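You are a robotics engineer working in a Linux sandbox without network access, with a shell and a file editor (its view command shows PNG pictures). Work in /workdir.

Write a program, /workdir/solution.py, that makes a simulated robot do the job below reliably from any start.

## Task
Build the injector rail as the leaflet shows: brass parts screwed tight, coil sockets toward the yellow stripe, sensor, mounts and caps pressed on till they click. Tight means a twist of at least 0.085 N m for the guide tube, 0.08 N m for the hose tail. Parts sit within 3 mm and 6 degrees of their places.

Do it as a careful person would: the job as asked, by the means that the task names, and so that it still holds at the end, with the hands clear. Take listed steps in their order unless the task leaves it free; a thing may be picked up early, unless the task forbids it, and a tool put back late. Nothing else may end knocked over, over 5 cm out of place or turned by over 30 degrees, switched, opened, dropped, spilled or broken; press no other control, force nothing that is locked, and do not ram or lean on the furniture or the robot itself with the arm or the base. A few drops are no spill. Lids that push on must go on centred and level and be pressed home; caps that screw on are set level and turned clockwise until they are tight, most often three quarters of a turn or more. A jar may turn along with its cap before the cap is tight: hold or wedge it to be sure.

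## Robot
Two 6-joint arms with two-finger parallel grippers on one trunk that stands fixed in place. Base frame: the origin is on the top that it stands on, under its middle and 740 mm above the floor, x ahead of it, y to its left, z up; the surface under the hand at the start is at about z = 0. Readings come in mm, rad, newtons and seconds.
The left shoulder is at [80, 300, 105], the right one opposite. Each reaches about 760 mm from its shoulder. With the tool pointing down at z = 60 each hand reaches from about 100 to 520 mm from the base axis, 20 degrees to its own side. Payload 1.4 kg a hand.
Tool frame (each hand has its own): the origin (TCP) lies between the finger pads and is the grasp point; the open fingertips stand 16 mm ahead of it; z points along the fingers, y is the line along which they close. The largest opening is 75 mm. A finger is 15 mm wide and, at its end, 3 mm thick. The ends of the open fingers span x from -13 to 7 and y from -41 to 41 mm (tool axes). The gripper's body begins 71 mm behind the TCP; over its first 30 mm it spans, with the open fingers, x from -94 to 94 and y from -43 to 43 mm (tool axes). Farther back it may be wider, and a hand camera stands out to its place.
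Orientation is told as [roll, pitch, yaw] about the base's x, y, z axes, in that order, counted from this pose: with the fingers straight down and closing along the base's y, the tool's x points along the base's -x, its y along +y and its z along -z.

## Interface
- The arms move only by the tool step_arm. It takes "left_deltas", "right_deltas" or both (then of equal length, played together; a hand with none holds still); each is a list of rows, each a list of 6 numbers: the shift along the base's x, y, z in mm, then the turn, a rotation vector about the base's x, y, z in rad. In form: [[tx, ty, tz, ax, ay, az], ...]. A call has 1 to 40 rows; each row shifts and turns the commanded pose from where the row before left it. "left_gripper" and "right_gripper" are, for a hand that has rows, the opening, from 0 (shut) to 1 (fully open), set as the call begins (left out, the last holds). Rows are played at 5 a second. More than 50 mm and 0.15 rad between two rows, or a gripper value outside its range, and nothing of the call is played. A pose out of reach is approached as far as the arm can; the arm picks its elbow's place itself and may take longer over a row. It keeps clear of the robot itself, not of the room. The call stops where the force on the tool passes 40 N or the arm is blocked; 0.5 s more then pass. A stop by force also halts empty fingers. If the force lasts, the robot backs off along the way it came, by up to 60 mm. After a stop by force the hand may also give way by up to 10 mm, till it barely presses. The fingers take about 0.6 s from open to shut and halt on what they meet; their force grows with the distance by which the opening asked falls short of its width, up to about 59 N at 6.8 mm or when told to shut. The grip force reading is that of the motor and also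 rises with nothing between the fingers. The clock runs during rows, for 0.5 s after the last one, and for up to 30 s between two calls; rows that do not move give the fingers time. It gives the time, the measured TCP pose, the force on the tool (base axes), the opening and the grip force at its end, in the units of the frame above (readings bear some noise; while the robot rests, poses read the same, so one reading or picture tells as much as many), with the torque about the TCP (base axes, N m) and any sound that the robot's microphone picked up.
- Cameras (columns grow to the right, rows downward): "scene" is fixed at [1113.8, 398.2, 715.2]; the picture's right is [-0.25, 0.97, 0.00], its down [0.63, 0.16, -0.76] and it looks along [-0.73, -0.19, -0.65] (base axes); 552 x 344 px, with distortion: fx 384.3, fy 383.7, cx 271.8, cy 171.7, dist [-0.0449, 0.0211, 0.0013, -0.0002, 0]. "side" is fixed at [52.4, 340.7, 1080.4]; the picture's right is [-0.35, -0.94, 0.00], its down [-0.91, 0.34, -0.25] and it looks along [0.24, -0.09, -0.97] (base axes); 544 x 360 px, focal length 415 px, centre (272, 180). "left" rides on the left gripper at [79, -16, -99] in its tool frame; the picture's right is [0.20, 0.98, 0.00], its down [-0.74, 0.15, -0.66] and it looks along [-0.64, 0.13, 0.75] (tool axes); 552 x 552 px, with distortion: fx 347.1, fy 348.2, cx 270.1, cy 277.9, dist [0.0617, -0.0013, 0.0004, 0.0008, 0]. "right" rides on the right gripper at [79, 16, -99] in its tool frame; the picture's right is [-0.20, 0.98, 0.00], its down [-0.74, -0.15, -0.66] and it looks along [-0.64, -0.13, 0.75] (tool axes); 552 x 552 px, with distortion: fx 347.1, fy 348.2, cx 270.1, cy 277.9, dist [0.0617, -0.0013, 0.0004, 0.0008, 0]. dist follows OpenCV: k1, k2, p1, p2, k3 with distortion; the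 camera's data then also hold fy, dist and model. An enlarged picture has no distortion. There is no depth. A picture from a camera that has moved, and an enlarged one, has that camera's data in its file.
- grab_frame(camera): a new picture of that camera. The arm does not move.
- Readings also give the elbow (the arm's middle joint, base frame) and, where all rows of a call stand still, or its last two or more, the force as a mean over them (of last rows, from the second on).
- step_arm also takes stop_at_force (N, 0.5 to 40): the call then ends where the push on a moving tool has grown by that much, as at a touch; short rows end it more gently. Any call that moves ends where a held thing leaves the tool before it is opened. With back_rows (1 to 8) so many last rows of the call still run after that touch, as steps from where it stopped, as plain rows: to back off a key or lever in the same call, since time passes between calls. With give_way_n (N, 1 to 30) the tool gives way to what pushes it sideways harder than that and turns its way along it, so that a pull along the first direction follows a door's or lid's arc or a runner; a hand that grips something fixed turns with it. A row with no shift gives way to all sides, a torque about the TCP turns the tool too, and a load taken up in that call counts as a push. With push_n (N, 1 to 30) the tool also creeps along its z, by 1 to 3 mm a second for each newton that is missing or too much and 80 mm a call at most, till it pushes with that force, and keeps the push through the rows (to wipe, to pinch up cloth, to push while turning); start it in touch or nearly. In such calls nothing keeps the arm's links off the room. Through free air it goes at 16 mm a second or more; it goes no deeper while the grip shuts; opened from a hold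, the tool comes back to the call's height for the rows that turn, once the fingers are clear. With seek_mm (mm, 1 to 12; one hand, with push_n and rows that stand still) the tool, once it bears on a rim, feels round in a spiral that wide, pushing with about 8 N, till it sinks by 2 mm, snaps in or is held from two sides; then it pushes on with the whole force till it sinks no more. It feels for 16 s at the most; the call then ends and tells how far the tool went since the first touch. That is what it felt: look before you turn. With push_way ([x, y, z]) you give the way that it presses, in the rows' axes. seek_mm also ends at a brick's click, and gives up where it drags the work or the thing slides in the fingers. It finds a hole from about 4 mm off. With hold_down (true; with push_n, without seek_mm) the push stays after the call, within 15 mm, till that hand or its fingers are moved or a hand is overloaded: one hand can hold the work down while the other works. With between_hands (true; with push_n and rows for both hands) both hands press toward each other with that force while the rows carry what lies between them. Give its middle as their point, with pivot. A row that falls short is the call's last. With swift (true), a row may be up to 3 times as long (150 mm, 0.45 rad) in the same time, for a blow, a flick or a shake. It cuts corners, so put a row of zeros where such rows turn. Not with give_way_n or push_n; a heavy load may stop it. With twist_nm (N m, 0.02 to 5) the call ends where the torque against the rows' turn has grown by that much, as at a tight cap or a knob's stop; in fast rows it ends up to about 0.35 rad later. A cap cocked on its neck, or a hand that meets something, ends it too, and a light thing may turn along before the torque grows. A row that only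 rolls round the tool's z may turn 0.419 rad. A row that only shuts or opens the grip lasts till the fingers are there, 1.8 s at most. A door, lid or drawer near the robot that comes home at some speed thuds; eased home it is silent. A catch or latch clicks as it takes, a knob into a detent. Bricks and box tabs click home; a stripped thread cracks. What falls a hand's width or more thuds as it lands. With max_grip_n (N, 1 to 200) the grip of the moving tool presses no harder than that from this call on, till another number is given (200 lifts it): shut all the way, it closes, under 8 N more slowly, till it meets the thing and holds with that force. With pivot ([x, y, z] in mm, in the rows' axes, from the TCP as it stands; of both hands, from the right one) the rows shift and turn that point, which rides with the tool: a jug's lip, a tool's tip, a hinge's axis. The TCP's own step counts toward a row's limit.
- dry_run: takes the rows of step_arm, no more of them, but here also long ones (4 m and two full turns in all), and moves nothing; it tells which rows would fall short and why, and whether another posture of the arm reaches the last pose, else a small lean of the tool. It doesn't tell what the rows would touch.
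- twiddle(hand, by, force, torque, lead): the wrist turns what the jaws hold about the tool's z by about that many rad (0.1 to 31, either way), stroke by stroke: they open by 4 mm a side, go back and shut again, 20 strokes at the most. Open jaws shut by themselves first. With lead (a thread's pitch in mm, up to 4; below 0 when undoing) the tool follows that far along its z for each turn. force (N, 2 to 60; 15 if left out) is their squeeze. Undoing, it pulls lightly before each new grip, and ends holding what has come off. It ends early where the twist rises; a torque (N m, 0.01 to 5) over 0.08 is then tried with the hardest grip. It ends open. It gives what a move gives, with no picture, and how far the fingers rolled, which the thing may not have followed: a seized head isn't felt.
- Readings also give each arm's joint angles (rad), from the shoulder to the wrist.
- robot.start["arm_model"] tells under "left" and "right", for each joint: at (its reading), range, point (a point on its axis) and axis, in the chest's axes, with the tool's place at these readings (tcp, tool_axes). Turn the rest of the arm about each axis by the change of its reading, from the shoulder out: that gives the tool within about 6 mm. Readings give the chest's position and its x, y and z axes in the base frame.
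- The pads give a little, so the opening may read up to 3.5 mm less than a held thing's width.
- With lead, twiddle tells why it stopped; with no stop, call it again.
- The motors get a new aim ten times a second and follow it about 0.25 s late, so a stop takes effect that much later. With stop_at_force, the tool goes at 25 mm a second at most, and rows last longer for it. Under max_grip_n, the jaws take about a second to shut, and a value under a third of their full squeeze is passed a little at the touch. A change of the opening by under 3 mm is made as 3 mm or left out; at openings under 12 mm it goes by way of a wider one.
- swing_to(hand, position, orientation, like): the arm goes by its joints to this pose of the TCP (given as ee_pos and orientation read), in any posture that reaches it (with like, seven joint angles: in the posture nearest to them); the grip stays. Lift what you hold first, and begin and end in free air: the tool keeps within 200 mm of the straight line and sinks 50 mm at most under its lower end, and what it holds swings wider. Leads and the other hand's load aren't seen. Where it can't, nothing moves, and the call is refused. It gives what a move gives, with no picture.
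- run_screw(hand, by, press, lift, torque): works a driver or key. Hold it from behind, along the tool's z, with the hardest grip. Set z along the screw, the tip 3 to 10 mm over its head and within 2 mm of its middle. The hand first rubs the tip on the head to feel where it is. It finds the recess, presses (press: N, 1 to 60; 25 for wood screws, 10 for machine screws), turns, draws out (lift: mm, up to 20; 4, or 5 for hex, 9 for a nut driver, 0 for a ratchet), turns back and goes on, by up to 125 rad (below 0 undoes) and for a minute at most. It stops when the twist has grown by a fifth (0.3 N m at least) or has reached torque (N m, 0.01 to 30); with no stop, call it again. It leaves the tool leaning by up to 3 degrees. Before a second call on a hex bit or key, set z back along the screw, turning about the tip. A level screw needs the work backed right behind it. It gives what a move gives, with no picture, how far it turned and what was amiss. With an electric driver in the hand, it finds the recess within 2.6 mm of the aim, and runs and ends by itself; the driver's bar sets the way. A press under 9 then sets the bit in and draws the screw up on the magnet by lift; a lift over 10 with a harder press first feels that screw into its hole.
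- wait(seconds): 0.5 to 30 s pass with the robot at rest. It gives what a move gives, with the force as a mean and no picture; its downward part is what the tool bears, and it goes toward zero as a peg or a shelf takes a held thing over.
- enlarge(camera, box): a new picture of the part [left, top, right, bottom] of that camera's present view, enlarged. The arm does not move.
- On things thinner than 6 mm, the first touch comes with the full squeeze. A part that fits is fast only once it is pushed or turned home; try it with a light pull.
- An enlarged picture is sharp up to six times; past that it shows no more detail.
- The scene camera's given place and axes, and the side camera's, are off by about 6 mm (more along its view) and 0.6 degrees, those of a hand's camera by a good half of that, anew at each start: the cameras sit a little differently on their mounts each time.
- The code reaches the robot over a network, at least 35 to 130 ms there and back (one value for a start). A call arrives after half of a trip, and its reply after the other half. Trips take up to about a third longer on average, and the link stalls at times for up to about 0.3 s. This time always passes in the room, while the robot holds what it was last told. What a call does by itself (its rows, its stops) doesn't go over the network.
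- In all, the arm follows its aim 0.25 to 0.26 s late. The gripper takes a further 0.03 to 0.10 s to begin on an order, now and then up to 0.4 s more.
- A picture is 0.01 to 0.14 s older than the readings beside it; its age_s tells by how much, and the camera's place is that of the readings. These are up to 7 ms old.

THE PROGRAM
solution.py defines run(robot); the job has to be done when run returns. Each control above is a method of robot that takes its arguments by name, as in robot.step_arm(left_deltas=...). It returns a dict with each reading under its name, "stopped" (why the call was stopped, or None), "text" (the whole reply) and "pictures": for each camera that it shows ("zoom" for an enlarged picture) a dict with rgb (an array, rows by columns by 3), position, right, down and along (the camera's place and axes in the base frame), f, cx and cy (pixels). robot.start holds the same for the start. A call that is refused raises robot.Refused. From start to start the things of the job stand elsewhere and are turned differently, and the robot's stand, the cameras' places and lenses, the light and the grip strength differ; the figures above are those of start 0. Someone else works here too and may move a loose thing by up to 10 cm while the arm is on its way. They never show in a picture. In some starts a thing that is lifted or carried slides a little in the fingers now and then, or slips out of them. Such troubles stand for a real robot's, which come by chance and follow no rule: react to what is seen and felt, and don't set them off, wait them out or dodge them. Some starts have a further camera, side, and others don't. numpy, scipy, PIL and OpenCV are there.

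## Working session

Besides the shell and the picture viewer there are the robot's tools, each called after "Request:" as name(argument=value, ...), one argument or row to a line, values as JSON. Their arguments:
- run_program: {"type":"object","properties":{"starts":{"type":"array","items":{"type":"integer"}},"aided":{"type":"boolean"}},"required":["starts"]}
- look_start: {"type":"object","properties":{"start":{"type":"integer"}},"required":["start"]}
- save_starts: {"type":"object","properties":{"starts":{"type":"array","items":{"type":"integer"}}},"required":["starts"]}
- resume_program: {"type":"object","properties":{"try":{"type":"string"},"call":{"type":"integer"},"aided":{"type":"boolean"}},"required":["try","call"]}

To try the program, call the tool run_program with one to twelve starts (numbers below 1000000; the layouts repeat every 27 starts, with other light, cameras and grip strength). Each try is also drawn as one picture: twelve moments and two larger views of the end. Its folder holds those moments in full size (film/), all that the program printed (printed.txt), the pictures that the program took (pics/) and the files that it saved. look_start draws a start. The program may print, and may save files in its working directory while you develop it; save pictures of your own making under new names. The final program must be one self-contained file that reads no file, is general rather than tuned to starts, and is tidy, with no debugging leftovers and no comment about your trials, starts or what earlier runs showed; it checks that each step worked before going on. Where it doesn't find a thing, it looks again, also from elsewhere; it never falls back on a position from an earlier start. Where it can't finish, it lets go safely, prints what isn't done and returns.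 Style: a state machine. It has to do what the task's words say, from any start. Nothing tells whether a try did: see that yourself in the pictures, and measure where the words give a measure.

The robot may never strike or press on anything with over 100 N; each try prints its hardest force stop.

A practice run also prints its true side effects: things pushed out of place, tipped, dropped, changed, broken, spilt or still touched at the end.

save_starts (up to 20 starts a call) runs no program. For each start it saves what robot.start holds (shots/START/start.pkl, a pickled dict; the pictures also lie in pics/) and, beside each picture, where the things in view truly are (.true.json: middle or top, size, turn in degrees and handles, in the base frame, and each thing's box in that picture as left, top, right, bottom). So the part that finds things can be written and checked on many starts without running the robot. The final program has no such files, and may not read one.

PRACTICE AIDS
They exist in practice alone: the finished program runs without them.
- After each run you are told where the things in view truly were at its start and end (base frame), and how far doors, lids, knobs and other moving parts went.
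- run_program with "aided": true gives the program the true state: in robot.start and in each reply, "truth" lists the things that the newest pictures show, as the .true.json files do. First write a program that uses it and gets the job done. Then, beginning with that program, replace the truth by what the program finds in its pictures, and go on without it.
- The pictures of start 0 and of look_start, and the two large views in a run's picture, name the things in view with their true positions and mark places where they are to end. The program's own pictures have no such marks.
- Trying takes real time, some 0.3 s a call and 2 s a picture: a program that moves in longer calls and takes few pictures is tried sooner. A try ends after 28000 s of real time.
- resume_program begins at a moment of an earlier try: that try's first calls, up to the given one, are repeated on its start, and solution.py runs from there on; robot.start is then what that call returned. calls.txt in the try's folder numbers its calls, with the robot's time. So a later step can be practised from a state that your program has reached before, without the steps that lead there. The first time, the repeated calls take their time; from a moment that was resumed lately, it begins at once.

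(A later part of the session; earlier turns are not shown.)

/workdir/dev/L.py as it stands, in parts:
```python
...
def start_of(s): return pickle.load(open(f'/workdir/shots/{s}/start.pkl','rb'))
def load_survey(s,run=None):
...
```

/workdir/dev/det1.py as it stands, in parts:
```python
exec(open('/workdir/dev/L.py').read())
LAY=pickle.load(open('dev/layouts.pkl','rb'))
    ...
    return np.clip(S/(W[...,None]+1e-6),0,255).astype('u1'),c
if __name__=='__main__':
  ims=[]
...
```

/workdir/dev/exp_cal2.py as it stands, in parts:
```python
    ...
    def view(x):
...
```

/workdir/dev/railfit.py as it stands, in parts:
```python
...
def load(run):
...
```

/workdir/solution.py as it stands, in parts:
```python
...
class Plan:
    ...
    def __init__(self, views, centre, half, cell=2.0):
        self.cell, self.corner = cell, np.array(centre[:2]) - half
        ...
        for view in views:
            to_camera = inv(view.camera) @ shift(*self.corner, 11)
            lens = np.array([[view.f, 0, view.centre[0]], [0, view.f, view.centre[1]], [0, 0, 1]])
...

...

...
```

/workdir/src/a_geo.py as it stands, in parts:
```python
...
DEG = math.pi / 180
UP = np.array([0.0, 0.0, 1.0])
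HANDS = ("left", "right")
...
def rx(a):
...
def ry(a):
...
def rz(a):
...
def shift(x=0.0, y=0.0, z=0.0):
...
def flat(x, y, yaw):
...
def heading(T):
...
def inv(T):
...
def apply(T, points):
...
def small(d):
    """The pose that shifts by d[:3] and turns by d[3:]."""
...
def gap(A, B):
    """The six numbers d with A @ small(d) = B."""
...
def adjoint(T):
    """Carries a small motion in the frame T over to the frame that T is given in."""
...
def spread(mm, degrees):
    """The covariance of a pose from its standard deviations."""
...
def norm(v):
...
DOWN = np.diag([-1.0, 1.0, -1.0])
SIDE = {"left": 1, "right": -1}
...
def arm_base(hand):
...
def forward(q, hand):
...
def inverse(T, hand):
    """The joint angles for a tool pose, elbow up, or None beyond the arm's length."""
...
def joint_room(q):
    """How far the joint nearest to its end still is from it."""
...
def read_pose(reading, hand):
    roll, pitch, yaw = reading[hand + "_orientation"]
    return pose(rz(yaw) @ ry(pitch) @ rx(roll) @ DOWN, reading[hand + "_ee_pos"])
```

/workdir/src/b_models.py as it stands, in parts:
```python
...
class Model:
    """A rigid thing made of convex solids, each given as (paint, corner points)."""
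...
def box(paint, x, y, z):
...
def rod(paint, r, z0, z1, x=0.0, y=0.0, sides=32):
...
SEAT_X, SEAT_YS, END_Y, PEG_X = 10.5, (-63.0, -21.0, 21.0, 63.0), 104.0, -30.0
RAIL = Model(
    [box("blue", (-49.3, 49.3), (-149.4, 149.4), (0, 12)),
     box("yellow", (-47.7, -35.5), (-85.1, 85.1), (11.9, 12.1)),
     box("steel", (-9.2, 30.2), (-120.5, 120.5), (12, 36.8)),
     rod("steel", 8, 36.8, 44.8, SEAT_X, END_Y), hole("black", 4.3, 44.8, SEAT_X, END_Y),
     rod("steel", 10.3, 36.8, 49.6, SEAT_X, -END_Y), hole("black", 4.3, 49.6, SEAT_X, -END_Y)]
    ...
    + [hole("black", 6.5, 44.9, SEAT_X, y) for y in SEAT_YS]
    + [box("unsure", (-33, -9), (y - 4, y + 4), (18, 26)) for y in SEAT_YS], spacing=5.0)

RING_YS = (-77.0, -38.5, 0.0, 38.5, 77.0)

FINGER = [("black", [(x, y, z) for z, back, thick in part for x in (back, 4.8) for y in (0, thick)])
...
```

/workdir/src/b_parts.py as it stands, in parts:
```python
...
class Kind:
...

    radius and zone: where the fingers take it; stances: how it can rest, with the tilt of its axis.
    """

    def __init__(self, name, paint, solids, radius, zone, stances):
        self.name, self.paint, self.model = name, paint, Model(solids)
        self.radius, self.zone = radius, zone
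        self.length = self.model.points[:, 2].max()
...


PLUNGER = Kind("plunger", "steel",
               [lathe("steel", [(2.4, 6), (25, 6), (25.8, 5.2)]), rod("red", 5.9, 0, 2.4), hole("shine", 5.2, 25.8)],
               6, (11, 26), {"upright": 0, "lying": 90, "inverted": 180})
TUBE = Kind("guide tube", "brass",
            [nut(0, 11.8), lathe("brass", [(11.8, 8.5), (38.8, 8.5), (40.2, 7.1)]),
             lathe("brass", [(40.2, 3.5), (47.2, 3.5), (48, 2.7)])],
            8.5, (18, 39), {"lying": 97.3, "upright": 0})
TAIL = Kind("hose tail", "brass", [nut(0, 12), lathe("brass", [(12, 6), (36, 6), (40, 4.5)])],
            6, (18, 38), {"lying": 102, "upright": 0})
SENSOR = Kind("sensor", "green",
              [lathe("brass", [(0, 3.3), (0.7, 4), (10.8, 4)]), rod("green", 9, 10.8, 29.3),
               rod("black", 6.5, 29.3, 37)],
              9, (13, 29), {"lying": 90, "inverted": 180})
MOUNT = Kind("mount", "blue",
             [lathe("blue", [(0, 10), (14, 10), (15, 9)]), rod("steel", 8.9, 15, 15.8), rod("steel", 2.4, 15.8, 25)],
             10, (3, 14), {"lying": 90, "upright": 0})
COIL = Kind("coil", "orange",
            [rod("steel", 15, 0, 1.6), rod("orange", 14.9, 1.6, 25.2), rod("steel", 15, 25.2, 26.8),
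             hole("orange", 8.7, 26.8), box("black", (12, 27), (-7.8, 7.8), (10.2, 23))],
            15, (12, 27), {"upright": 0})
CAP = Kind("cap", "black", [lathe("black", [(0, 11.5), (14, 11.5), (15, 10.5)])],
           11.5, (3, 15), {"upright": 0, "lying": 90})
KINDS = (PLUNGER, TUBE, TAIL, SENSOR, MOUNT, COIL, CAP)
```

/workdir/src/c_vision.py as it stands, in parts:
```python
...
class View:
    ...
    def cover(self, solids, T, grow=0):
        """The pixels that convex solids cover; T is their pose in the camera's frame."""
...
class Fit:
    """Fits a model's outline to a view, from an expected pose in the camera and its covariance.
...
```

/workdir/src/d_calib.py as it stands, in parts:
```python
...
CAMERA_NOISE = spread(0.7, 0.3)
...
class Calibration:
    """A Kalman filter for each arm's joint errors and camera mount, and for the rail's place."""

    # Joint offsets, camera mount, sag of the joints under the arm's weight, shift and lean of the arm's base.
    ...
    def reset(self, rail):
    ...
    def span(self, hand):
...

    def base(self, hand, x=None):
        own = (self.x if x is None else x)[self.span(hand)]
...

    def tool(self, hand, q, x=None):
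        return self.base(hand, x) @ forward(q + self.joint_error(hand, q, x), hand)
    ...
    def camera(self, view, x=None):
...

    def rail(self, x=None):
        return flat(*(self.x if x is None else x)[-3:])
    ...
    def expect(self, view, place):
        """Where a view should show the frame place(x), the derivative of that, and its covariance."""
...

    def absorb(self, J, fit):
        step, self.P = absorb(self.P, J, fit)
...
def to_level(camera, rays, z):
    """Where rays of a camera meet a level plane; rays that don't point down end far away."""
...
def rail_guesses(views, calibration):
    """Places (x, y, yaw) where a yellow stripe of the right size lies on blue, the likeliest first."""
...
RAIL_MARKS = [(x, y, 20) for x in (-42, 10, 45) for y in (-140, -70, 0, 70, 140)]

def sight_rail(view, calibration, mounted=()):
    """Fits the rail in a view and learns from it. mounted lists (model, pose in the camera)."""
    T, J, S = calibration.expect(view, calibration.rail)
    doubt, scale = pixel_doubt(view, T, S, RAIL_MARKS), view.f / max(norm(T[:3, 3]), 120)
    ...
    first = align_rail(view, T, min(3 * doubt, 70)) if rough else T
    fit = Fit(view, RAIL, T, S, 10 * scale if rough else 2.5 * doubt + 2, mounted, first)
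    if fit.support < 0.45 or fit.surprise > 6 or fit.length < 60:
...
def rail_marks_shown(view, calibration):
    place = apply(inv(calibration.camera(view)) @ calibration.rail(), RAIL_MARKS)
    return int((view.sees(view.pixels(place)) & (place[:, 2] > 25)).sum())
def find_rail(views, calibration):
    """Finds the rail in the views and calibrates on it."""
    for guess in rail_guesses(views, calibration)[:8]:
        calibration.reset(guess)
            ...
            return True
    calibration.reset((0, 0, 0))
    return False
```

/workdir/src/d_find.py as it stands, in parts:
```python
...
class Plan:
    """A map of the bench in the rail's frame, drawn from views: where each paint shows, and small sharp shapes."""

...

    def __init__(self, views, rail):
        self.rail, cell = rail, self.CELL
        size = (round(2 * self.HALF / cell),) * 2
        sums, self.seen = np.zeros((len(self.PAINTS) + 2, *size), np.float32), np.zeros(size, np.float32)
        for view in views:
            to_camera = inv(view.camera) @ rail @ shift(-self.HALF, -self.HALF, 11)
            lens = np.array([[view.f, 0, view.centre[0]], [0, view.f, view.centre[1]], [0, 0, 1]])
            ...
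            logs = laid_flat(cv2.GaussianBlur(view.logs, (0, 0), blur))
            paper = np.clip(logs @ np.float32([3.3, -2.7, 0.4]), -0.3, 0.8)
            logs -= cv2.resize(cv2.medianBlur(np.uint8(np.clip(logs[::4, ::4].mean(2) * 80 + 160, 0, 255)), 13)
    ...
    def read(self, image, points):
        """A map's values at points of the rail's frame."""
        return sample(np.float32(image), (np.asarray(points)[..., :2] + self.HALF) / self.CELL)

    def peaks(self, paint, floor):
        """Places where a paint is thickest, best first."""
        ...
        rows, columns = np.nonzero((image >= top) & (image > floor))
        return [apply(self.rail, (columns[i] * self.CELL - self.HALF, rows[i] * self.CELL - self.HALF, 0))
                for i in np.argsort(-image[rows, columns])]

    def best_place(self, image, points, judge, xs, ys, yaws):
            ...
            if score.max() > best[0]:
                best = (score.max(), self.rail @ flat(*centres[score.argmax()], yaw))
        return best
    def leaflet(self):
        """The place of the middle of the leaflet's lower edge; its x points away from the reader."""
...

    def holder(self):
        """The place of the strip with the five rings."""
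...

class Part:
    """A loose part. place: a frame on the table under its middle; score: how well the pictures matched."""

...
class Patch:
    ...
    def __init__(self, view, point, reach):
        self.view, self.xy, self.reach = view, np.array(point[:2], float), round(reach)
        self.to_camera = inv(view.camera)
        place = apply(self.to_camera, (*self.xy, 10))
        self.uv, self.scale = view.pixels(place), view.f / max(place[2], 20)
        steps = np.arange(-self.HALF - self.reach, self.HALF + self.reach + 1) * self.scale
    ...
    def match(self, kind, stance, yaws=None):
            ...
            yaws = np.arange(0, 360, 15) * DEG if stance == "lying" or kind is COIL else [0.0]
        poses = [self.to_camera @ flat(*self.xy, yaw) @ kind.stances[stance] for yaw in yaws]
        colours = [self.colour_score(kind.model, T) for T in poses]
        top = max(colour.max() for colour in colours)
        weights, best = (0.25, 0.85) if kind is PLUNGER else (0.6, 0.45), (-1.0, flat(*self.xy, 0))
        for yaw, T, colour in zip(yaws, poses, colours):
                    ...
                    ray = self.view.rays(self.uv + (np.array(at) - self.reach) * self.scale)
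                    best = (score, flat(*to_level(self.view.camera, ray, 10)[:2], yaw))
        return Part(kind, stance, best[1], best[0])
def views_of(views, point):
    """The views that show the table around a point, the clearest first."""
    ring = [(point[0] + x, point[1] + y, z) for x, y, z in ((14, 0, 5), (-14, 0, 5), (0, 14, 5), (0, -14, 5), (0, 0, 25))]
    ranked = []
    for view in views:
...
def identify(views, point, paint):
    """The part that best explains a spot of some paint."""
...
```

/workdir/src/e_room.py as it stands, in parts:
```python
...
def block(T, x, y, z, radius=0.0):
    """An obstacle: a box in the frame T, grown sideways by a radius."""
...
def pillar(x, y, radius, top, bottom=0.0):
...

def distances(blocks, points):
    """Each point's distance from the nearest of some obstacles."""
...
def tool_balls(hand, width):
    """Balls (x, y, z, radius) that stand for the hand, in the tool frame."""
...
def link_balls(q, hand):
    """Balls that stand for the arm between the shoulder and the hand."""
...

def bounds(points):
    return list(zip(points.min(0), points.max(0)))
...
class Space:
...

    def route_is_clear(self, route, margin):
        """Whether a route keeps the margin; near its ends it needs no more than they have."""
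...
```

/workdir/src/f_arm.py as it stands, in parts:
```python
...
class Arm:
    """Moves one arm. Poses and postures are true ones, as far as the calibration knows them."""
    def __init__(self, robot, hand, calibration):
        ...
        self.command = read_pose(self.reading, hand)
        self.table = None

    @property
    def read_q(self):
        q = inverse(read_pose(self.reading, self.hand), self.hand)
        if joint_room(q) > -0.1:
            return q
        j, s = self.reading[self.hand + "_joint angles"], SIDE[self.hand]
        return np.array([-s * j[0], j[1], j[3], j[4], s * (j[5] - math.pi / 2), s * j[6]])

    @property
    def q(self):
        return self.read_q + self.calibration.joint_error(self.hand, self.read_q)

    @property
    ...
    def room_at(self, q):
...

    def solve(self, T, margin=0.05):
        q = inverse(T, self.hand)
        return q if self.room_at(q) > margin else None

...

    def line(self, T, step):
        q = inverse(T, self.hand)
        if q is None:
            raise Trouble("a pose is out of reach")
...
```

View /tmp/a.png

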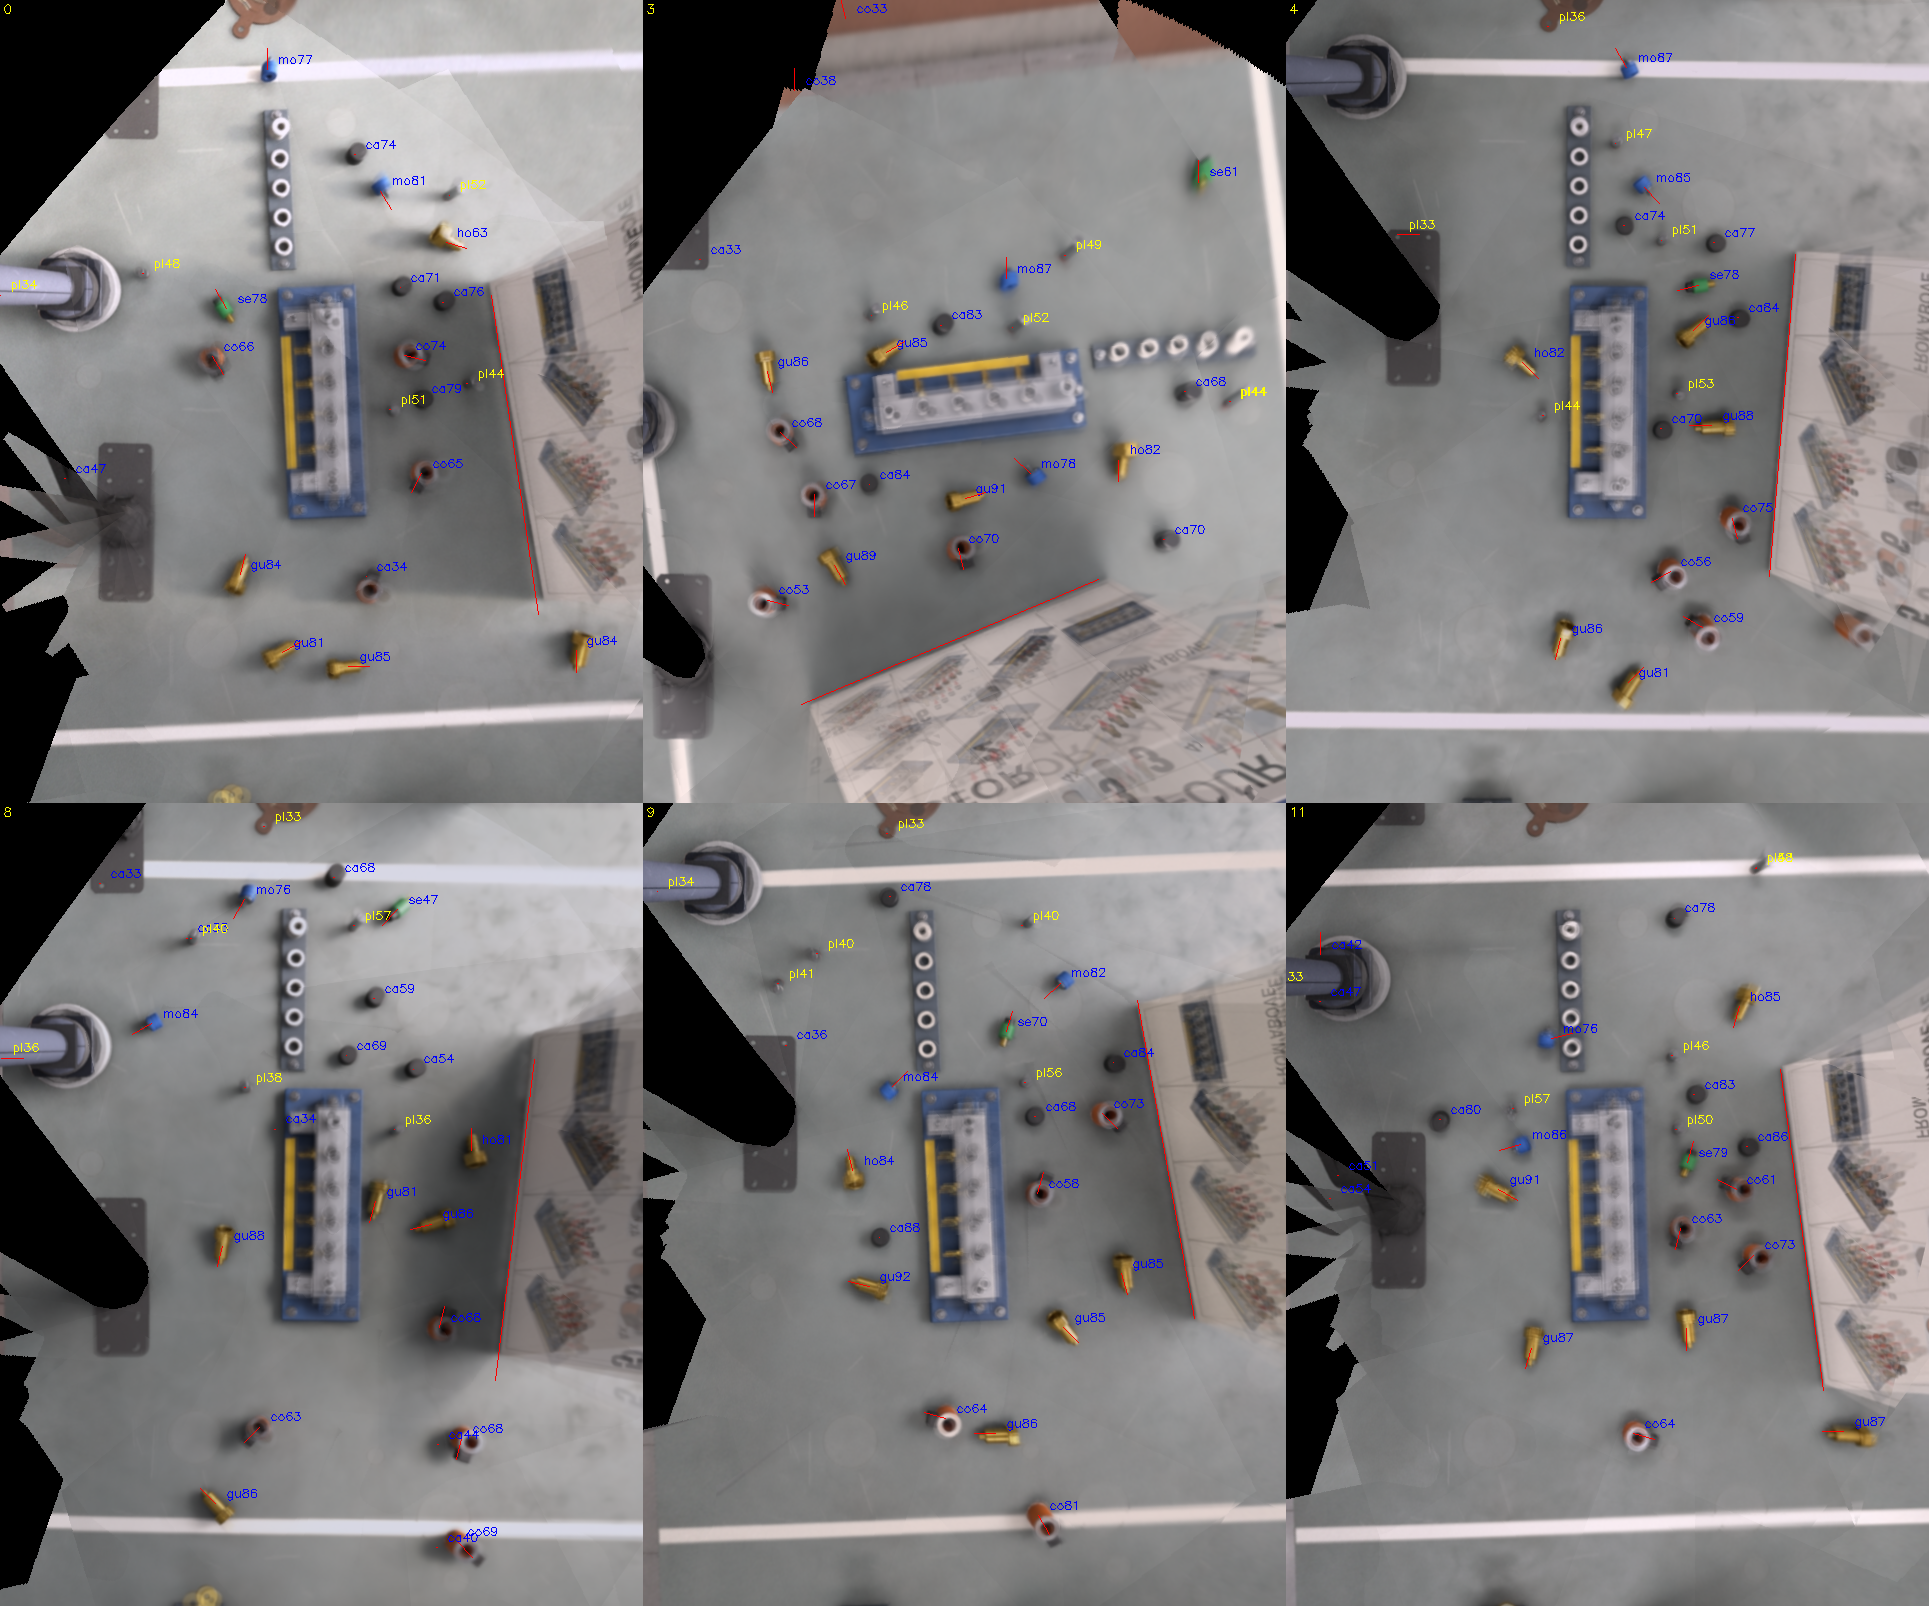

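```bash
cd /workdir && python - <<'E'
s=open('src/d_calib.py').read()
s=s.replace('''    """A Kalman filter for each arm's joint errors and camera mount, and for the rail's place."""
''','''    """A Kalman filter for each arm's errors and for the rail's place. It gives poses in the rail's frame."""
''')
a=s.index("    def base(self, hand");b=s.index("    def tool(self")
s=s[:a]+'''    def stand(self, x=None):
        """The robot's base frame."""
        return inv(flat(*(self.x if x is None else x)[-3:]))

    def base(self, hand, x=None):
        """The frame in which an arm's kinematics hold."""
        own = (self.x if x is None else x)[self.span(hand)]
        return self.stand(x) @ shift(*arm_base(hand)) @ small([*own[16:21], 0]) @ shift(*-arm_base(hand))

'''+s[b:]
a=s.index("    def rail(self, x=None)");b=s.index("    def absorb(self, J")
s=s[:a]+'''    def expect(self, view):
        """The pose at which a view should show the rail, its derivative by the state, and its covariance."""
        T, n = inv(self.camera(view)), len(self.x)
        J = np.zeros((6, n))
        for i in [*range(n)[self.span(view.hand)], n - 3, n - 2, n - 1]:
            J[:, i] = gap(T, inv(self.camera(view, self.x + 1e-5 * np.eye(n)[i]))) / 1e-5
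        A = adjoint(inv(T))
        return T, J, J @ self.P @ J.T + A @ CAMERA_NOISE @ A.T

'''+s[b:]
s=s.replace("calibration.expect(view, calibration.rail)","calibration.expect(view)").replace("apply(inv(calibration.camera(view)) @ calibration.rail(), RAIL_MARKS)","apply(inv(calibration.camera(view)), RAIL_MARKS)")
s=s.replace('''def sight_rail(view, calibration, mounted=()):
    """Fits the rail in a view and learns from it. mounted lists (model, pose in the camera)."""''','''def sight_rail(view, calibration, others=()):
    """Fits the rail in a view and learns from it. others lists (model, pose in the camera)."""''').replace("+ 2, mounted, first)","+ 2, others, first)")
s=s.replace('''    for guess in rail_guesses(views, calibration)[:8]:''','''    calibration.reset((0, 0, 0))
    for guess in rail_guesses(views, calibration)[:8]:''')
open('src/d_calib.py','w').write(s)

s=open('src/d_find.py').read()
s=s.replace("A map of the bench in the rail's frame, drawn","A map of the bench, drawn").replace('''    def __init__(self, views, rail):
        self.rail, cell = rail, self.CELL
''','''    def __init__(self, views):
        cell = self.CELL
''').replace("inv(view.camera) @ rail @ shift","inv(view.camera) @ shift").replace('''        """A map's values at points of the rail's frame."""
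''','').replace('''        return [apply(self.rail, (columns[i] * self.CELL - self.HALF, rows[i] * self.CELL - self.HALF, 0))
                for i in np.argsort(-image[rows, columns])]''','''        return [np.array([columns[i], rows[i]]) * self.CELL - self.HALF for i in np.argsort(-image[rows, columns])]''')
s=s.replace("self.rail @ flat(*centres","flat(*centres").replace("np.clip(logs @ np.float32([3.3, -2.7, 0.4]), -0.3, 0.8)","np.clip(logs @ np.float32([7.1, -6.9, 0.1]), -0.2, 0.6)")
a=s.index("    def holder(self)");b=s.index("class Part:")
s=s[:a].rstrip()+"\n\n\n"+s[b:]
s=s.replace('''    """A loose part. place: a frame on the table under its middle; score: how well the pictures matched."""''','''    """A loose part. place: a frame on the ground under its middle; score: how well the pictures matched."""''')
s=s.replace('''        self.view, self.xy, self.reach = view, np.array(point[:2], float), round(reach)
        self.to_camera = inv(view.camera)
        place = apply(self.to_camera, (*self.xy, 10))
''','''        self.view, self.point, self.reach = view, np.array(point, float), round(reach)
        self.to_camera = inv(view.camera)
        place = apply(self.to_camera, self.point + 10 * UP)
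''').replace("self.to_camera @ flat(*self.xy, yaw) @","self.to_camera @ pose(rz(yaw), self.point) @").replace("(-1.0, flat(*self.xy, 0))","(-1.0, pose(p=self.point))")
s=s.replace("flat(*to_level(self.view.camera, ray, 10)[:2], yaw))","pose(rz(yaw), to_level(self.view.camera, ray, self.point[2] + 10) - 10 * UP))")
s=s.replace('''    ring = [(point[0] + x, point[1] + y, z) for x, y, z in ((14, 0, 5), (-14, 0, 5), (0, 14, 5), (0, -14, 5), (0, 0, 25))]
''','''    ring = np.array([(14, 0, 5), (-14, 0, 5), (0, 14, 5), (0, -14, 5), (0, 0, 25)]) + point
''')
s+='''def refine(view, part, others=()):
    """Fits a part's outline where it rests. Its score is then the share of the outline found."""
    stance = part.kind.stances[part.stance]
    A = adjoint(inv(stance))
    fit = Fit(view, part.kind.model, inv(view.camera) @ part.pose, A @ spread((3, 3, 1.3), (0.6, 0.6, 8)) @ A.T,
              2.5 * view.f / norm(part.centre - view.camera[:3, 3]), others)
    place = view.camera @ fit.pose @ inv(stance)
    return Part(part.kind, part.stance, pose(rz(heading(place)), place[:3, 3]), fit.support)


'''
open('src/d_find.py','w').write(s)

s=open('src/b_models.py').read()
s=s.replace('''    + [box("unsure", (-33, -9), (y - 4, y + 4), (18, 26)) for y in SEAT_YS], spacing=5.0)

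RING_YS = (-77.0, -38.5, 0.0, 38.5, 77.0)
''','''    + [rod("steel", 3, 24.6, 33.5, PEG_X, y, sides=12) for y in (-END_Y, END_Y)]
    + [box("unsure", (-1, 22), (s * 120.5, s * 137), (12, 29)) for s in (1, -1)]
    + [box("unsure", (-33, -9), (y - 4, y + 4), (18, 26)) for y in SEAT_YS], spacing=5.0)

RINGS = [(-40.0, -280.0 + 38.5 * i) for i in range(-2, 3)]
HOLDER = Model([box("unsure", (-55, -25), (-385, -175), (0, 4))] + [rod("unsure", 11, 4, 12, x, y, 12) for x, y in RINGS])
LEAFLET = Model([("unsure", [(x, y, z) for y in (-215, 215) for x, z in ((0, 0), (145, 262), (195, 0))])], spacing=500)
''')
open('src/b_models.py','w').write(s)

s=open('src/b_parts.py').read()
s=s.replace("radius and zone: where the fingers take it;","radius and grips: the radius and the heights at which the fingers take it;\n   ").replace("radius, zone, stances","radius, grips, stances").replace("self.radius, self.zone = radius, zone","self.radius, self.grips = radius, grips")
for a,b in (("6, (11, 26)","6, (19, 22)"),("8.5, (18, 39)","8.5, (30, 33)"),("6, (18, 38)","6, (28, 31)"),("9, (13, 29)","9, (22,)"),("10, (3, 14)","10, (11, 14)"),("15, (12, 27)","15, (20, 23)"),("11.5, (3, 15)","11.5, (11.5, 14)")):
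    assert a in s;s=s.replace(a,b)
s=s.rstrip()+'''


class Slot:
    """A part's place on the rail: the height of its foot when home, and when it first meets its seat."""

    def __init__(self, kind, x, y, home, entry, fastening=None, needs=None):
        self.kind, self.entry, self.fastening, self.needs = kind, entry, fastening, needs
        self.pose = pose(rz(math.pi), (x, y, home))
        self.filled = self.done = False
        self.failures = 0


def assembly():
    """The slots, in the leaflet's order."""
    plungers = [Slot(PLUNGER, SEAT_X, y, 37.0, 44.9) for y in SEAT_YS]
    tubes = [Slot(TUBE, SEAT_X, y, 36.8, 63.0, "screw", under) for y, under in zip(SEAT_YS, plungers)]
    fittings = [Slot(MOUNT, PEG_X, y, 24.6, 33.5, "press") for y in (-END_Y, END_Y)]
    fittings += [Slot(SENSOR, SEAT_X, -END_Y, 38.8, 49.6, "press"), Slot(TAIL, SEAT_X, END_Y, 36.8, 44.8, "screw")]
    coils = [Slot(COIL, SEAT_X, y, 48.6, 84.8, None, under) for y, under in zip(SEAT_YS, tubes)]
    caps = [Slot(CAP, SEAT_X, y, 77.0, 84.8, "press", under) for y, under in zip(SEAT_YS, coils)]
    return plungers + tubes + fittings + coils + caps


'''
open('src/b_parts.py','w').write(s)

s=open('src/e_room.py').read()
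s=s.replace('''def distances(blocks''','''def blocks_of(model, T):
    """Obstacles that stand for a model's solids."""
    blocks = []
    for corners, centre, half in zip(model.corners, model.centres, (np.ptp(c, axis=0) / 2 for c in model.corners)):
        if half[2] > 0.5:
            radius = half[:2].max() if len(corners) > 8 else 0.0
            half = half * [0, 0, 1] if radius else half
            blocks.append(block(T, *zip(centre - half, centre + half), radius))
    return blocks


def distances(blocks''')
a=s.index("def bounds(");b=s.index("    def route_is_clear")
s=s[:a]+'''def load_balls(kind, held):
    """Balls that stand for a part at a pose in the tool frame."""
    model = kind.model
    radii = [max(np.ptp(corners, axis=0)) / 2 for corners in model.corners]
    return np.column_stack([apply(held, model.centres), radii])


class Space:
    """What one arm, with a given opening and load, has to keep clear of."""

    def __init__(self, arm, blocks, width, load=()):
        self.hand, self.base, self.blocks = arm.hand, arm.base, blocks
        self.balls = np.concatenate([tool_balls(arm.hand, width), np.reshape(load, (-1, 4))])
        self.centres = np.array([inv(T)[:3, 3] for T, _, _ in blocks])
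        self.radii = np.array([norm(half) + radius for _, half, radius in blocks])

    def near(self, point, reach):
        close = np.linalg.norm(self.centres - point, axis=1) < self.radii + reach
        return [self.blocks[i] for i in np.flatnonzero(close)]

    def room(self, q, tips_on_table=False):
        """The least clearance in this posture, up to 40 mm."""
        T, links = self.base @ forward(q, self.hand), link_balls(q, self.hand)
        links[:, :3] = apply(self.base, links[:, :3])
        points, radii = apply(T, self.balls[:, :3]), self.balls[:, 3]
        above = points[:, 2] - radii
        if tips_on_table:
            above = above[self.balls[:, 2] < -20]
        coarse = radii > 0
        own = np.linalg.norm(points[coarse, None] - links[:5, :3], axis=2) - radii[coarse, None] - links[:5, 3]
        hand = distances(self.near(apply(T, (-15, 0, -70)), 175), points) - radii
        arm = distances(self.near(links[7, :3], 260), links[3:, :3]) - links[3:, 3]
        return min(40.0, above.min(), hand.min(), arm.min(), own.min() + 10)

'''+s[b:]
open('src/e_room.py','w').write(s)

s=open('src/f_arm.py').read()
s=s.replace('''    @property
    def pose(self):
        return forward(self.q, self.hand)
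''','''    @property
    def base(self):
        return self.calibration.base(self.hand)

    @property
    def shoulder(self):
        return apply(self.base, arm_base(self.hand))

    @property
    def pose(self):
        return self.base @ forward(self.q, self.hand)
''')
s=s.replace('''    def solve(self, T, margin=0.05):
        q = inverse(T, self.hand)
''','''    def solve(self, T, margin=0.05):
        q = inverse(inv(self.base) @ T, self.hand)
''').replace('''    def line(self, T, step):
        q = inverse(T, self.hand)
''','''    def line(self, T, step):
        q = inverse(inv(self.base) @ T, self.hand)
''').replace("        self.table = None\n","        self.table, self.calibrated, self.parked = None, False, False\n")
open('src/f_arm.py','w').write(s)
E
cat > src/g_bench.py <<'E'
# --------------------------------------------------------------------- bench

BENCH_HALF_WIDTH = 520.0
FLOORS = {"brass": 0.1, "blue": 0.12, "green": 0.1, "orange": 0.04, "black": 0.25, "steel": 0.012}
LEAST_SCORE = {"brass": 0.4, "blue": 0.4, "green": 0.35, "orange": 0.35, "black": 0.45, "steel": 0.3}


class Bench:
    """What is known to be where, in the rail's frame."""

    def __init__(self, calibration, arms):
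        self.calibration, self.arms = calibration, arms
        self.slots, self.parts, self.leaflet = assembly(), [], None

    def fitted(self):
        return [(slot.kind.model, slot.pose) for slot in self.slots if slot.filled]

    def fixtures(self):
        return [(RAIL, np.eye(4)), (HOLDER, np.eye(4)), *self.fitted()]

    def robot_blocks(self):
        stand = self.calibration.stand()
        uprights = [(0, 0, 30, 1200), (0, 0, 55, 45)] + [(*arm_base(hand)[:2], 48, 140) for hand in HANDS]
        return [block(stand, (x, x), (y, y), (0, top), radius) for x, y, radius, top in uprights]

    def arm_balls(self, arm):
        balls = np.concatenate([link_balls(arm.q, arm.hand), [(*apply(forward(arm.q, arm.hand), (-20, 0, -70)), 110)]])
        return np.column_stack([apply(arm.base, balls[:, :3]), balls[:, 3]])

    def tall_blocks(self, arm):
        """The robot, the leaflet and the neighbours' benches."""
        blocks = self.robot_blocks()
        for other in self.arms:
            if other is not arm:
                blocks += [pillar(x, y, r, z + r, z - r) for x, y, z, r in self.arm_balls(other)]
        if self.leaflet is None:
            blocks.append(block(np.eye(4), (170, 500), (-330, 330), (0, 280)))
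        else:
            blocks.append(block(self.leaflet @ pose(ry(27 * DEG)), (-3, 40), (-218, 218), (0, 300)))
            blocks.append(block(self.leaflet, (75, 200), (-218, 218), (0, 150)))
            blocks.append(block(self.leaflet, (30, 200), (-218, 218), (0, 60)))
        for side in (1, -1):
            beyond = sorted((side * BENCH_HALF_WIDTH, side * 1200))
            blocks += [block(np.eye(4), (-150, 0), beyond, (0, 90)), block(np.eye(4), (0, 500), beyond, (0, 290))]
        return blocks

    def blocks(self, arm, without=()):
        things = self.fixtures() + [(part.kind.model, part.pose) for part in self.parts if part not in without]
        return self.tall_blocks(arm) + [b for model, T in things for b in blocks_of(model, T)]

    def prepare(self, view):
        """Gives a view its camera's pose, and marks where it shows the open table."""
        view.camera = self.calibration.camera(view)
        things = [(RAIL, np.eye(4)), *self.fitted()] + ([] if self.leaflet is None else [(LEAFLET, self.leaflet)])
        solids = [apply(T, corners) for model, T in things for corners in model.corners]
        for T, half, radius in self.robot_blocks():
            solids.append(apply(inv(T), rod("", radius, -half[2], half[2], sides=12)[1]))
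        view.open = view.valid & ~view.cover(solids, inv(view.camera), round(view.f / 170))
        return view

    def detect(self, views):
        """The parts that some views show."""
        plan, found = Plan(views), []
        for paint, floor in FLOORS.items():
            for x, y in plan.peaks(paint, floor)[:60]:
                point = np.array([x, y, 0.0])
                taken = any(norm(part.centre[:2] - point[:2]) < part.kind.radius + 11 for part in found)
                on_holder = distances(blocks_of(HOLDER, np.eye(4)), point[None])[0] < 5
                if abs(y) > BENCH_HALF_WIDTH - 15 or taken or on_holder and paint in ("steel", "black"):
                    continue
                part = identify(views, point, paint)
                if part and part.score > LEAST_SCORE[paint] and not any(overlap(part, other) for other in found):
                    found.append(part)
        return found

    def update(self, views):
        """Takes in what some views show: parts that have come, moved or gone."""
        found = self.detect(views)
        for part in self.parts:
            if not any(overlap(part, other) for other in found):
                again = identify(views, part.place[:3, 3], part.kind.paint)
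                if again is None or again.score > LEAST_SCORE[part.kind.paint] / 2:
                    found.append(part)
        self.parts = found

    def forget(self, part):
        self.parts = [other for other in self.parts if other is not part]

    def free_spots(self, arms, toward, without):
        """A few places on the table with room around them, in easy reach of some arms, the best first."""
        points = np.array([(x, y, 2.0) for x in range(-240, 241, 20) for y in range(-420, 421, 20)])
        plates = [block(arm.base @ shift(*arm_base(arm.hand)[:2]), (-40, 40), (-105, 105), (0, 4)) for arm in self.arms]
        room = distances(self.blocks(arms[0], without), points)
        score = np.minimum(room, 85) - np.linalg.norm(points[:, :2] - toward[:2], axis=1) / 14
        score[(room < 35) | (distances(plates, points) < 30)] = -np.inf
        for arm in arms:
            reach = np.linalg.norm(points[:, :2] - arm.shoulder[:2], axis=1)
            score -= np.maximum(np.abs(reach - 310) - 70, 0) * 0.7
        spots = []
        while len(spots) < 7 and score.max() > -100:
            spots.append(points[score.argmax(), :2])
            score[np.linalg.norm(points[:, :2] - spots[-1], axis=1) < 75] = -np.inf
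        return spots


def overlap(a, b):
    reach = [part.kind.radius + (10 if part.kind is COIL else 2) for part in (a, b)]
    return norm(a.centre[:2] - b.centre[:2]) < (sum(reach) if a.kind.paint != b.kind.paint else 2 * min(reach) - 4)


E
cat > src/h_plan.py <<'E'
# ------------------------------------------------------------------ planning

TIP_CORNERS = np.array([(x, y, 16.0) for x in (-4.8, 4.8) for y in (-1, 1)])
TIP_CLEARANCE, PAD = 2.5, 8.0
PICK_HOVER, SEAT_HOVER, LET_GO = 38.0, 6.0, 7.0


class Grasp:
    """A way to take a part. tool: the tool's pose in the part's place; held: the part's pose in the tool's frame.

    A true grasp closes squarely across the part's axis; the others only serve to move the part as it rests.
    """

    def __init__(self, kind, stance, cost, R, height, skew=0.0):
        self.cost, self.skew, rest = cost, skew, kind.stances[stance]
        self.width = 2 * kind.radius / math.cos(skew) + 16 * abs(math.tan(skew))
        T = pose(R, apply(rest, (0, 0, height))) @ shift(z=-PAD)
        lowest = apply(T, TIP_CORNERS * [1, self.width / 2 + 7, 1])[:, 2].min()
        self.lift = max(0.0, TIP_CLEARANCE - lowest) / -R[2, 2]
        self.tool = T @ shift(z=-self.lift)
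        self.held = inv(self.tool) @ rest
        self.square = abs(R[2, 1]) < 0.01 and not skew
        self.tilt = math.atan2(-self.held[0, 2], -self.held[2, 2])


def grasps_for(kind, stance):
    """The ways to take a part in some stance, the best first. A positive tilt brings the camera down."""
    grasps = []
    if stance == "lying":
        for spin, tilt, lean, skew, k in itertools.product(
                (0, 180), (48, 44, 38, 30, 20, 10, 0, -15, -30), (0, 10, -10, 20, -20),
                (0, 15, -15, 30, -30, 45, -45), range(len(kind.grips))):
            if not (k and (lean or skew)):
                R = rx(lean * DEG) @ rz((spin + skew) * DEG) @ ry(-tilt * DEG) @ DOWN
                cost = abs(tilt) / 15 + abs(lean) / 4 + (skew / 12) ** 2 + k / 2
                height = kind.grips[k] if kind.length > 30 or abs(tilt) > 35 else kind.grips[k] - 4
                grasps.append(Grasp(kind, stance, cost, R, height, skew * DEG))
        grasps = [grasp for grasp in grasps if grasp.lift < 11]
    else:
        heights = kind.grips if stance == "upright" else [kind.length - h for h in kind.grips]
        for spin, tilt, k in itertools.product(range(0, 360, 15), (0, 10, 20, 30, 38, 45, 50, 55, -15, -30, -38),
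                                               range(len(heights))):
            if kind is not COIL or abs(math.cos(spin * DEG)) > 0.9:
                R = rz(spin * DEG) @ ry(-tilt * DEG) @ DOWN
                grasps.append(Grasp(kind, stance, abs(tilt) / 5 + k, R, heights[k]))
    return sorted(grasps, key=lambda grasp: grasp.cost)


GRASPS = {(kind, stance): grasps_for(kind, stance) for kind in KINDS for stance in kind.stances}


class Move:
    """Taking a part with one arm and putting it down again. into: the slot, or else result: the part afterwards."""

    def __init__(self, arm, grasp, opening, cost):
        self.arm, self.grasp, self.opening, self.cost = arm, grasp, opening, cost
        self.goal = self.into = self.result = None

    def ending(self, goal, cost, into=None, result=None):
        move = Move(self.arm, self.grasp, self.opening, self.cost + cost)
        move.goal, move.into, move.result = goal, into, result
        return move


def resting(kind, T):
    """A part's pose moved up or down until the part touches the table."""
    return shift(z=-apply(T, kind.model.points)[:, 2].min()) @ T


class Planner:
    """Finds the next move that brings a part toward its slot. margin: the least clearance from other things."""

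    def __init__(self, bench, arms, part, slot, margin):
        self.bench, self.arms, self.slot, self.margin, self.kind = bench, arms, slot, margin, part.kind
        self.part, self.spaces, self.known_picks, self.known_seatings = part, {}, {}, {}
        self.blocks = {arm: bench.blocks(arm, [part]) for arm in arms}
        self.to_base = {arm: inv(arm.base) for arm in arms}
        self.states = None

    def price(self, arm, T, width, rise, on_table=True):
        """What it costs to be at a pose and to come and go straight up; None where that can't be done."""
        postures = []
        for height in (0, rise):
            postures.append(inverse(self.to_base[arm] @ shift(z=height) @ T, arm.hand))
            if joint_room(postures[-1]) < 0.03 or arm.room_at(postures[-1]) < 0.06:
                return None
        if (arm, width) not in self.spaces:
            self.spaces[arm, width] = Space(arm, self.blocks[arm], width)
        room = self.spaces[arm, width].room(postures[0], on_table)
        if room < self.margin or self.spaces[arm, width].room(postures[1]) < self.margin:
            return None
        return max(0.0, 10 - room) / 2 + max(0.0, 0.25 - min(map(arm.room_at, postures))) * 10

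    def picks(self, part):
        if part not in self.known_picks:
            found = []
            for arm, grasp in itertools.product(self.arms, GRASPS[part.kind, part.stance]):
                if grasp.square or sum(move.arm is arm and not move.grasp.square for move in found) < 20:
                    for extra, cost in ((18, 0), (11, 1.5)):
                        opening = round(grasp.width + extra)
                        price = self.price(arm, part.place @ grasp.tool, opening, PICK_HOVER)
                        if price is not None:
                            found.append(Move(arm, grasp, opening, grasp.cost + price + cost))
                            break
            self.known_picks[part] = sorted(found, key=lambda move: move.cost)
        return self.known_picks[part]

    def seating(self, arm, held):
        """The best (cost, tool pose) that puts a held part home, or None."""
        key = (arm, *held[:3, 2:].round().ravel(), *held[:3, 0].round(1) * (self.kind is COIL))
        if key not in self.known_seatings:
            options, rise = [], self.slot.entry + 2 * SEAT_HOVER - self.slot.pose[2, 3] + 10
            for spin in [0] if self.kind is COIL else range(0, 360, 10):
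                T = self.slot.pose @ pose(rz(spin * DEG)) @ inv(held)
                price = self.price(arm, T, 2 * self.kind.radius + LET_GO, rise, False)
                if price is not None:
                    options.append((price + abs(arm.solve(T)[5]) / 2, T))
            self.known_seatings[key] = min(options, key=lambda option: option[0], default=None)
        return self.known_seatings[key]

    def insertion(self, part):
        moves = []
        for pick in self.picks(part):
            low, high = (-63, -38) if self.kind is SENSOR else (-1, 31)
            if pick.grasp.square and low * DEG < pick.grasp.tilt < high * DEG:
                if moves and pick.cost > min(move.cost for move in moves):
                    break
                option = self.seating(pick.arm, pick.grasp.held)
                if option:
                    moves.append(pick.ending(option[1], option[0], into=self.slot))
        return min(moves, key=lambda move: move.cost, default=None)

    def endings(self, part, pick, stance):
        """Tool poses, in the frame of the new place, that leave the part in some stance; with their costs."""
        grasp, rest = pick.grasp, self.kind.stances[stance]
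        if stance == part.stance:
            return [(0.0, shift(z=0.5) @ grasp.tool)]
        options = []
        for side, lean in itertools.product((1, -1), (0, 4, 8, 12, -4, -8, -12)) if grasp.square else ():
            spin = math.atan2(grasp.held[1, 0], grasp.held[1, 1]) + (side < 0) * math.pi
            T = resting(self.kind, pose(ry(lean * DEG)) @ rest @ pose(rz(spin))) @ inv(grasp.held)
            balls = tool_balls(pick.arm.hand, grasp.width + LET_GO)
            if T[2, 2] < 0 and (apply(T, balls[:, :3])[:, 2] - balls[:, 3]).min() > TIP_CLEARANCE:
                options.append((abs(lean) / 2, T))
        return sorted(options, key=lambda option: option[0])[:4]

    def transfer(self, part, result):
        """The best move that leaves a part as result; round parts that stand may end turned any way."""
        any_way = result.stance != "lying" and self.kind is not COIL
        best = None
        for pick in self.picks(part)[:60]:
            for cost, T in self.endings(part, pick, result.stance):
                for spin in range(0, 360, 15) if any_way else [0]:
                    if best and pick.cost + cost >= best.cost:
                        break
                    goal = result.place @ pose(rz(spin * DEG)) @ T
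                    price = self.price(pick.arm, goal, pick.opening, PICK_HOVER)
                    if price is not None and (best is None or pick.cost + cost + price < best.cost):
                        best = pick.ending(goal, cost + price, result=result)
        return best

    def stopovers(self):
        """Places and stances in which the part might be put down on its way."""
        if self.states is None:
            target = self.slot.pose[:3, 3]
            groups = [[min(self.arms, key=lambda arm: norm(arm.shoulder - target))]]
            groups += [self.arms] if len(self.arms) > 1 else []
            self.states = []
            for stance, group in itertools.product(("upright", "lying", "inverted"), groups):
                if stance in self.kind.stances and (stance != "inverted" or self.part.stance == stance):
                    for spot in self.bench.free_spots(group, target, [self.part]):
                        out = math.atan2(*(spot - group[0].shoulder[:2])[::-1])
                        turns = (90, -90, 135, -135, 180) if stance == "lying" else (0, 90, 180, -90)[:1 + 3 * (self.kind is COIL)]
                        self.states += [Part(self.kind, stance, flat(*spot, out + a * DEG)) for a in turns]
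        return self.states

    def search(self, part, depth):
        if depth == 0:
            return self.insertion(part)
        moves = []
        for result in self.stopovers() if self.picks(part) else ():
            if result is not part and (depth > 1 or result.stance == next(iter(self.final_stances()))):
                move = self.transfer(part, result)
                then = move and self.search(result, depth - 1)
                if then:
                    move.cost += then.cost + 6
                    moves.append(move)
                    if len(moves) > 2 or part is not self.part:
                        break
        return min(moves, key=lambda move: move.cost, default=None)

    def final_stances(self):
        return ["lying" if self.kind is SENSOR else "upright"]

    def next_move(self):
        best = None
        for depth in range(4):
            move = self.search(self.part, depth)
            if move and (best is None or move.cost < best.cost):
                best = move
            if best and best.cost < 10 * (depth + 1):
                break
        return best


E
cat > dev/plan1.py <<'E'
exec(open('/workdir/dev/L.py').read())
class R: pass
def bench_of(s):
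    V,cal=load_survey(s,'007');r=R();r.start=start_of(s);arms=[Arm(r,h,cal) for h in HANDS];B=Bench(cal,arms)
    for a in arms:
        T=forward(np.array([.5*SIDE[a.hand],-.6,1.9,1.45,0,0]),a.hand);M=T[:3,:3]@DOWN
        a.reading={a.hand+'_ee_pos':T[:3,3],a.hand+'_orientation':[math.atan2(M[2,1],M[2,2]),-math.asin(M[2,0]),math.atan2(M[1,0],M[0,0])]}
    V=[v for v in V if v.hand=='left'];find_rail(V,cal)
    try: L,parts=pickle.load(open(f'/tmp/b{s}.pkl','rb'));B.leaflet=L;B.parts=[Part(KINDS[k],st,p,sc) for k,st,p,sc in parts]
    except FileNotFoundError:
        B.leaflet=Plan([B.prepare(v) for v in V]).leaflet();B.update([B.prepare(v) for v in V])
        pickle.dump((B.leaflet,[(KINDS.index(p.kind),p.stance,p.place,p.score) for p in B.parts]),open(f'/tmp/b{s}.pkl','wb'))
    return B,arms
if __name__=='__main__':
  for s in map(int,sys.argv[1:]):
    B,arms=bench_of(s);out=[];t00=time.time();n=[sum(p.kind is k for p in B.parts) for k in KINDS]
    need={k:sum(x.kind is k for x in B.slots) for k in KINDS}
    B.parts=[p for k in KINDS for p in sorted([p for p in B.parts if p.kind is k],key=lambda p:-p.score)[:need[k]]]
    for slot in B.slots:
        C=[p for p in B.parts if p.kind is slot.kind]
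        if not C: out.append('none');slot.filled=True;continue
        part=C[0];t0=time.time();tx=''
        for _ in range(5):
            m=Planner(B,arms[:1],part,slot,4).next_move() or Planner(B,arms,part,slot,4).next_move() or Planner(B,arms,part,slot,1.5).next_move()
            B.forget(part)
            if not m: tx+='FAIL(r%d)'%min(norm((part.centre-a.shoulder)[:2]) for a in arms);break
            tx+=m.arm.hand[0]+('%d'%m.cost)
            if m.into: break
            part=m.result;B.parts.append(part);tx+=part.stance[0].upper()
        slot.filled=True;out.append(slot.kind.name[:2]+':'+tx+('[%ds]'%(time.time()-t0) if time.time()-t0>6 else ''))
    print(s,n,'%ds'%(time.time()-t00),*out,flush=True)
E
export OMP_NUM_THREADS=1 OPENBLAS_NUM_THREADS=1; timeout 500 python dev/plan1.py 0 1 > /tmp/o1 2>&1 & timeout 500 python dev/plan1.py 6 7 > /tmp/o2 2>&1; wait; cat /tmp/o1 /tmp/o2
```

```text
0 [7, 4, 1, 1, 2, 3, 5] 20s pl:l2 pl:l16Ul2 pl:l3 pl:l14Ul2 gu:l31Ll16Ul2 gu:l22Ll16Ul1 gu:l18Ul1 gu:l15Ul1 mo:l19Ul3 mo:r24Ll17Ul3 se:l12Ll6 ho:l26Ll15Ul0 co:l7Ul1 co:l3 co:l3 none ca:l3 ca:l4 ca:l8 ca:l2
1 [8, 4, 1, 1, 2, 4, 5] 22s pl:l2 pl:l7 pl:l7 pl:l3 gu:l26Ll15Ul2 gu:l21Ll15Ul2 gu:l23Ll16Ul2 gu:l46Ll16Ul3 mo:l29Ll18Ul2 mo:l24Ll17Ul3 se:l11Ll5 ho:l23Ll17Ul1 co:l9Ul1 co:l4 co:l6 co:l11 ca:l4 ca:l3 ca:l3 ca:FAIL(r607)
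6 [7, 4, 1, 1, 2, 4, 4] 18s pl:l16Ul2 pl:l7 pl:l2 pl:l4 gu:l15Ul2 gu:l23Ll16Ul2 gu:l38Ll15Ul2 gu:l14Ul2 mo:l21Ul3 mo:r24Ll17Ul3 se:l12Ll5 ho:l17Ul0 co:l9Ul1 co:l3 co:l3 co:l4 ca:l3 ca:l3 ca:l3 ca:l8
7 [9, 4, 1, 1, 2, 4, 5] 19s pl:l9 pl:l17Ul2 pl:l7 pl:l2 gu:l15Ul2 gu:l23Ll16Ul2 gu:l17Ul1 gu:l30Ll14Ul1 mo:l25Ll19Ul3 mo:l17Ul2 se:l35Ll5 ho:l21Ll15Ul0 co:l3 co:l4 co:l3 co:l9 ca:l3 ca:l3 ca:l2 ca:l6
```

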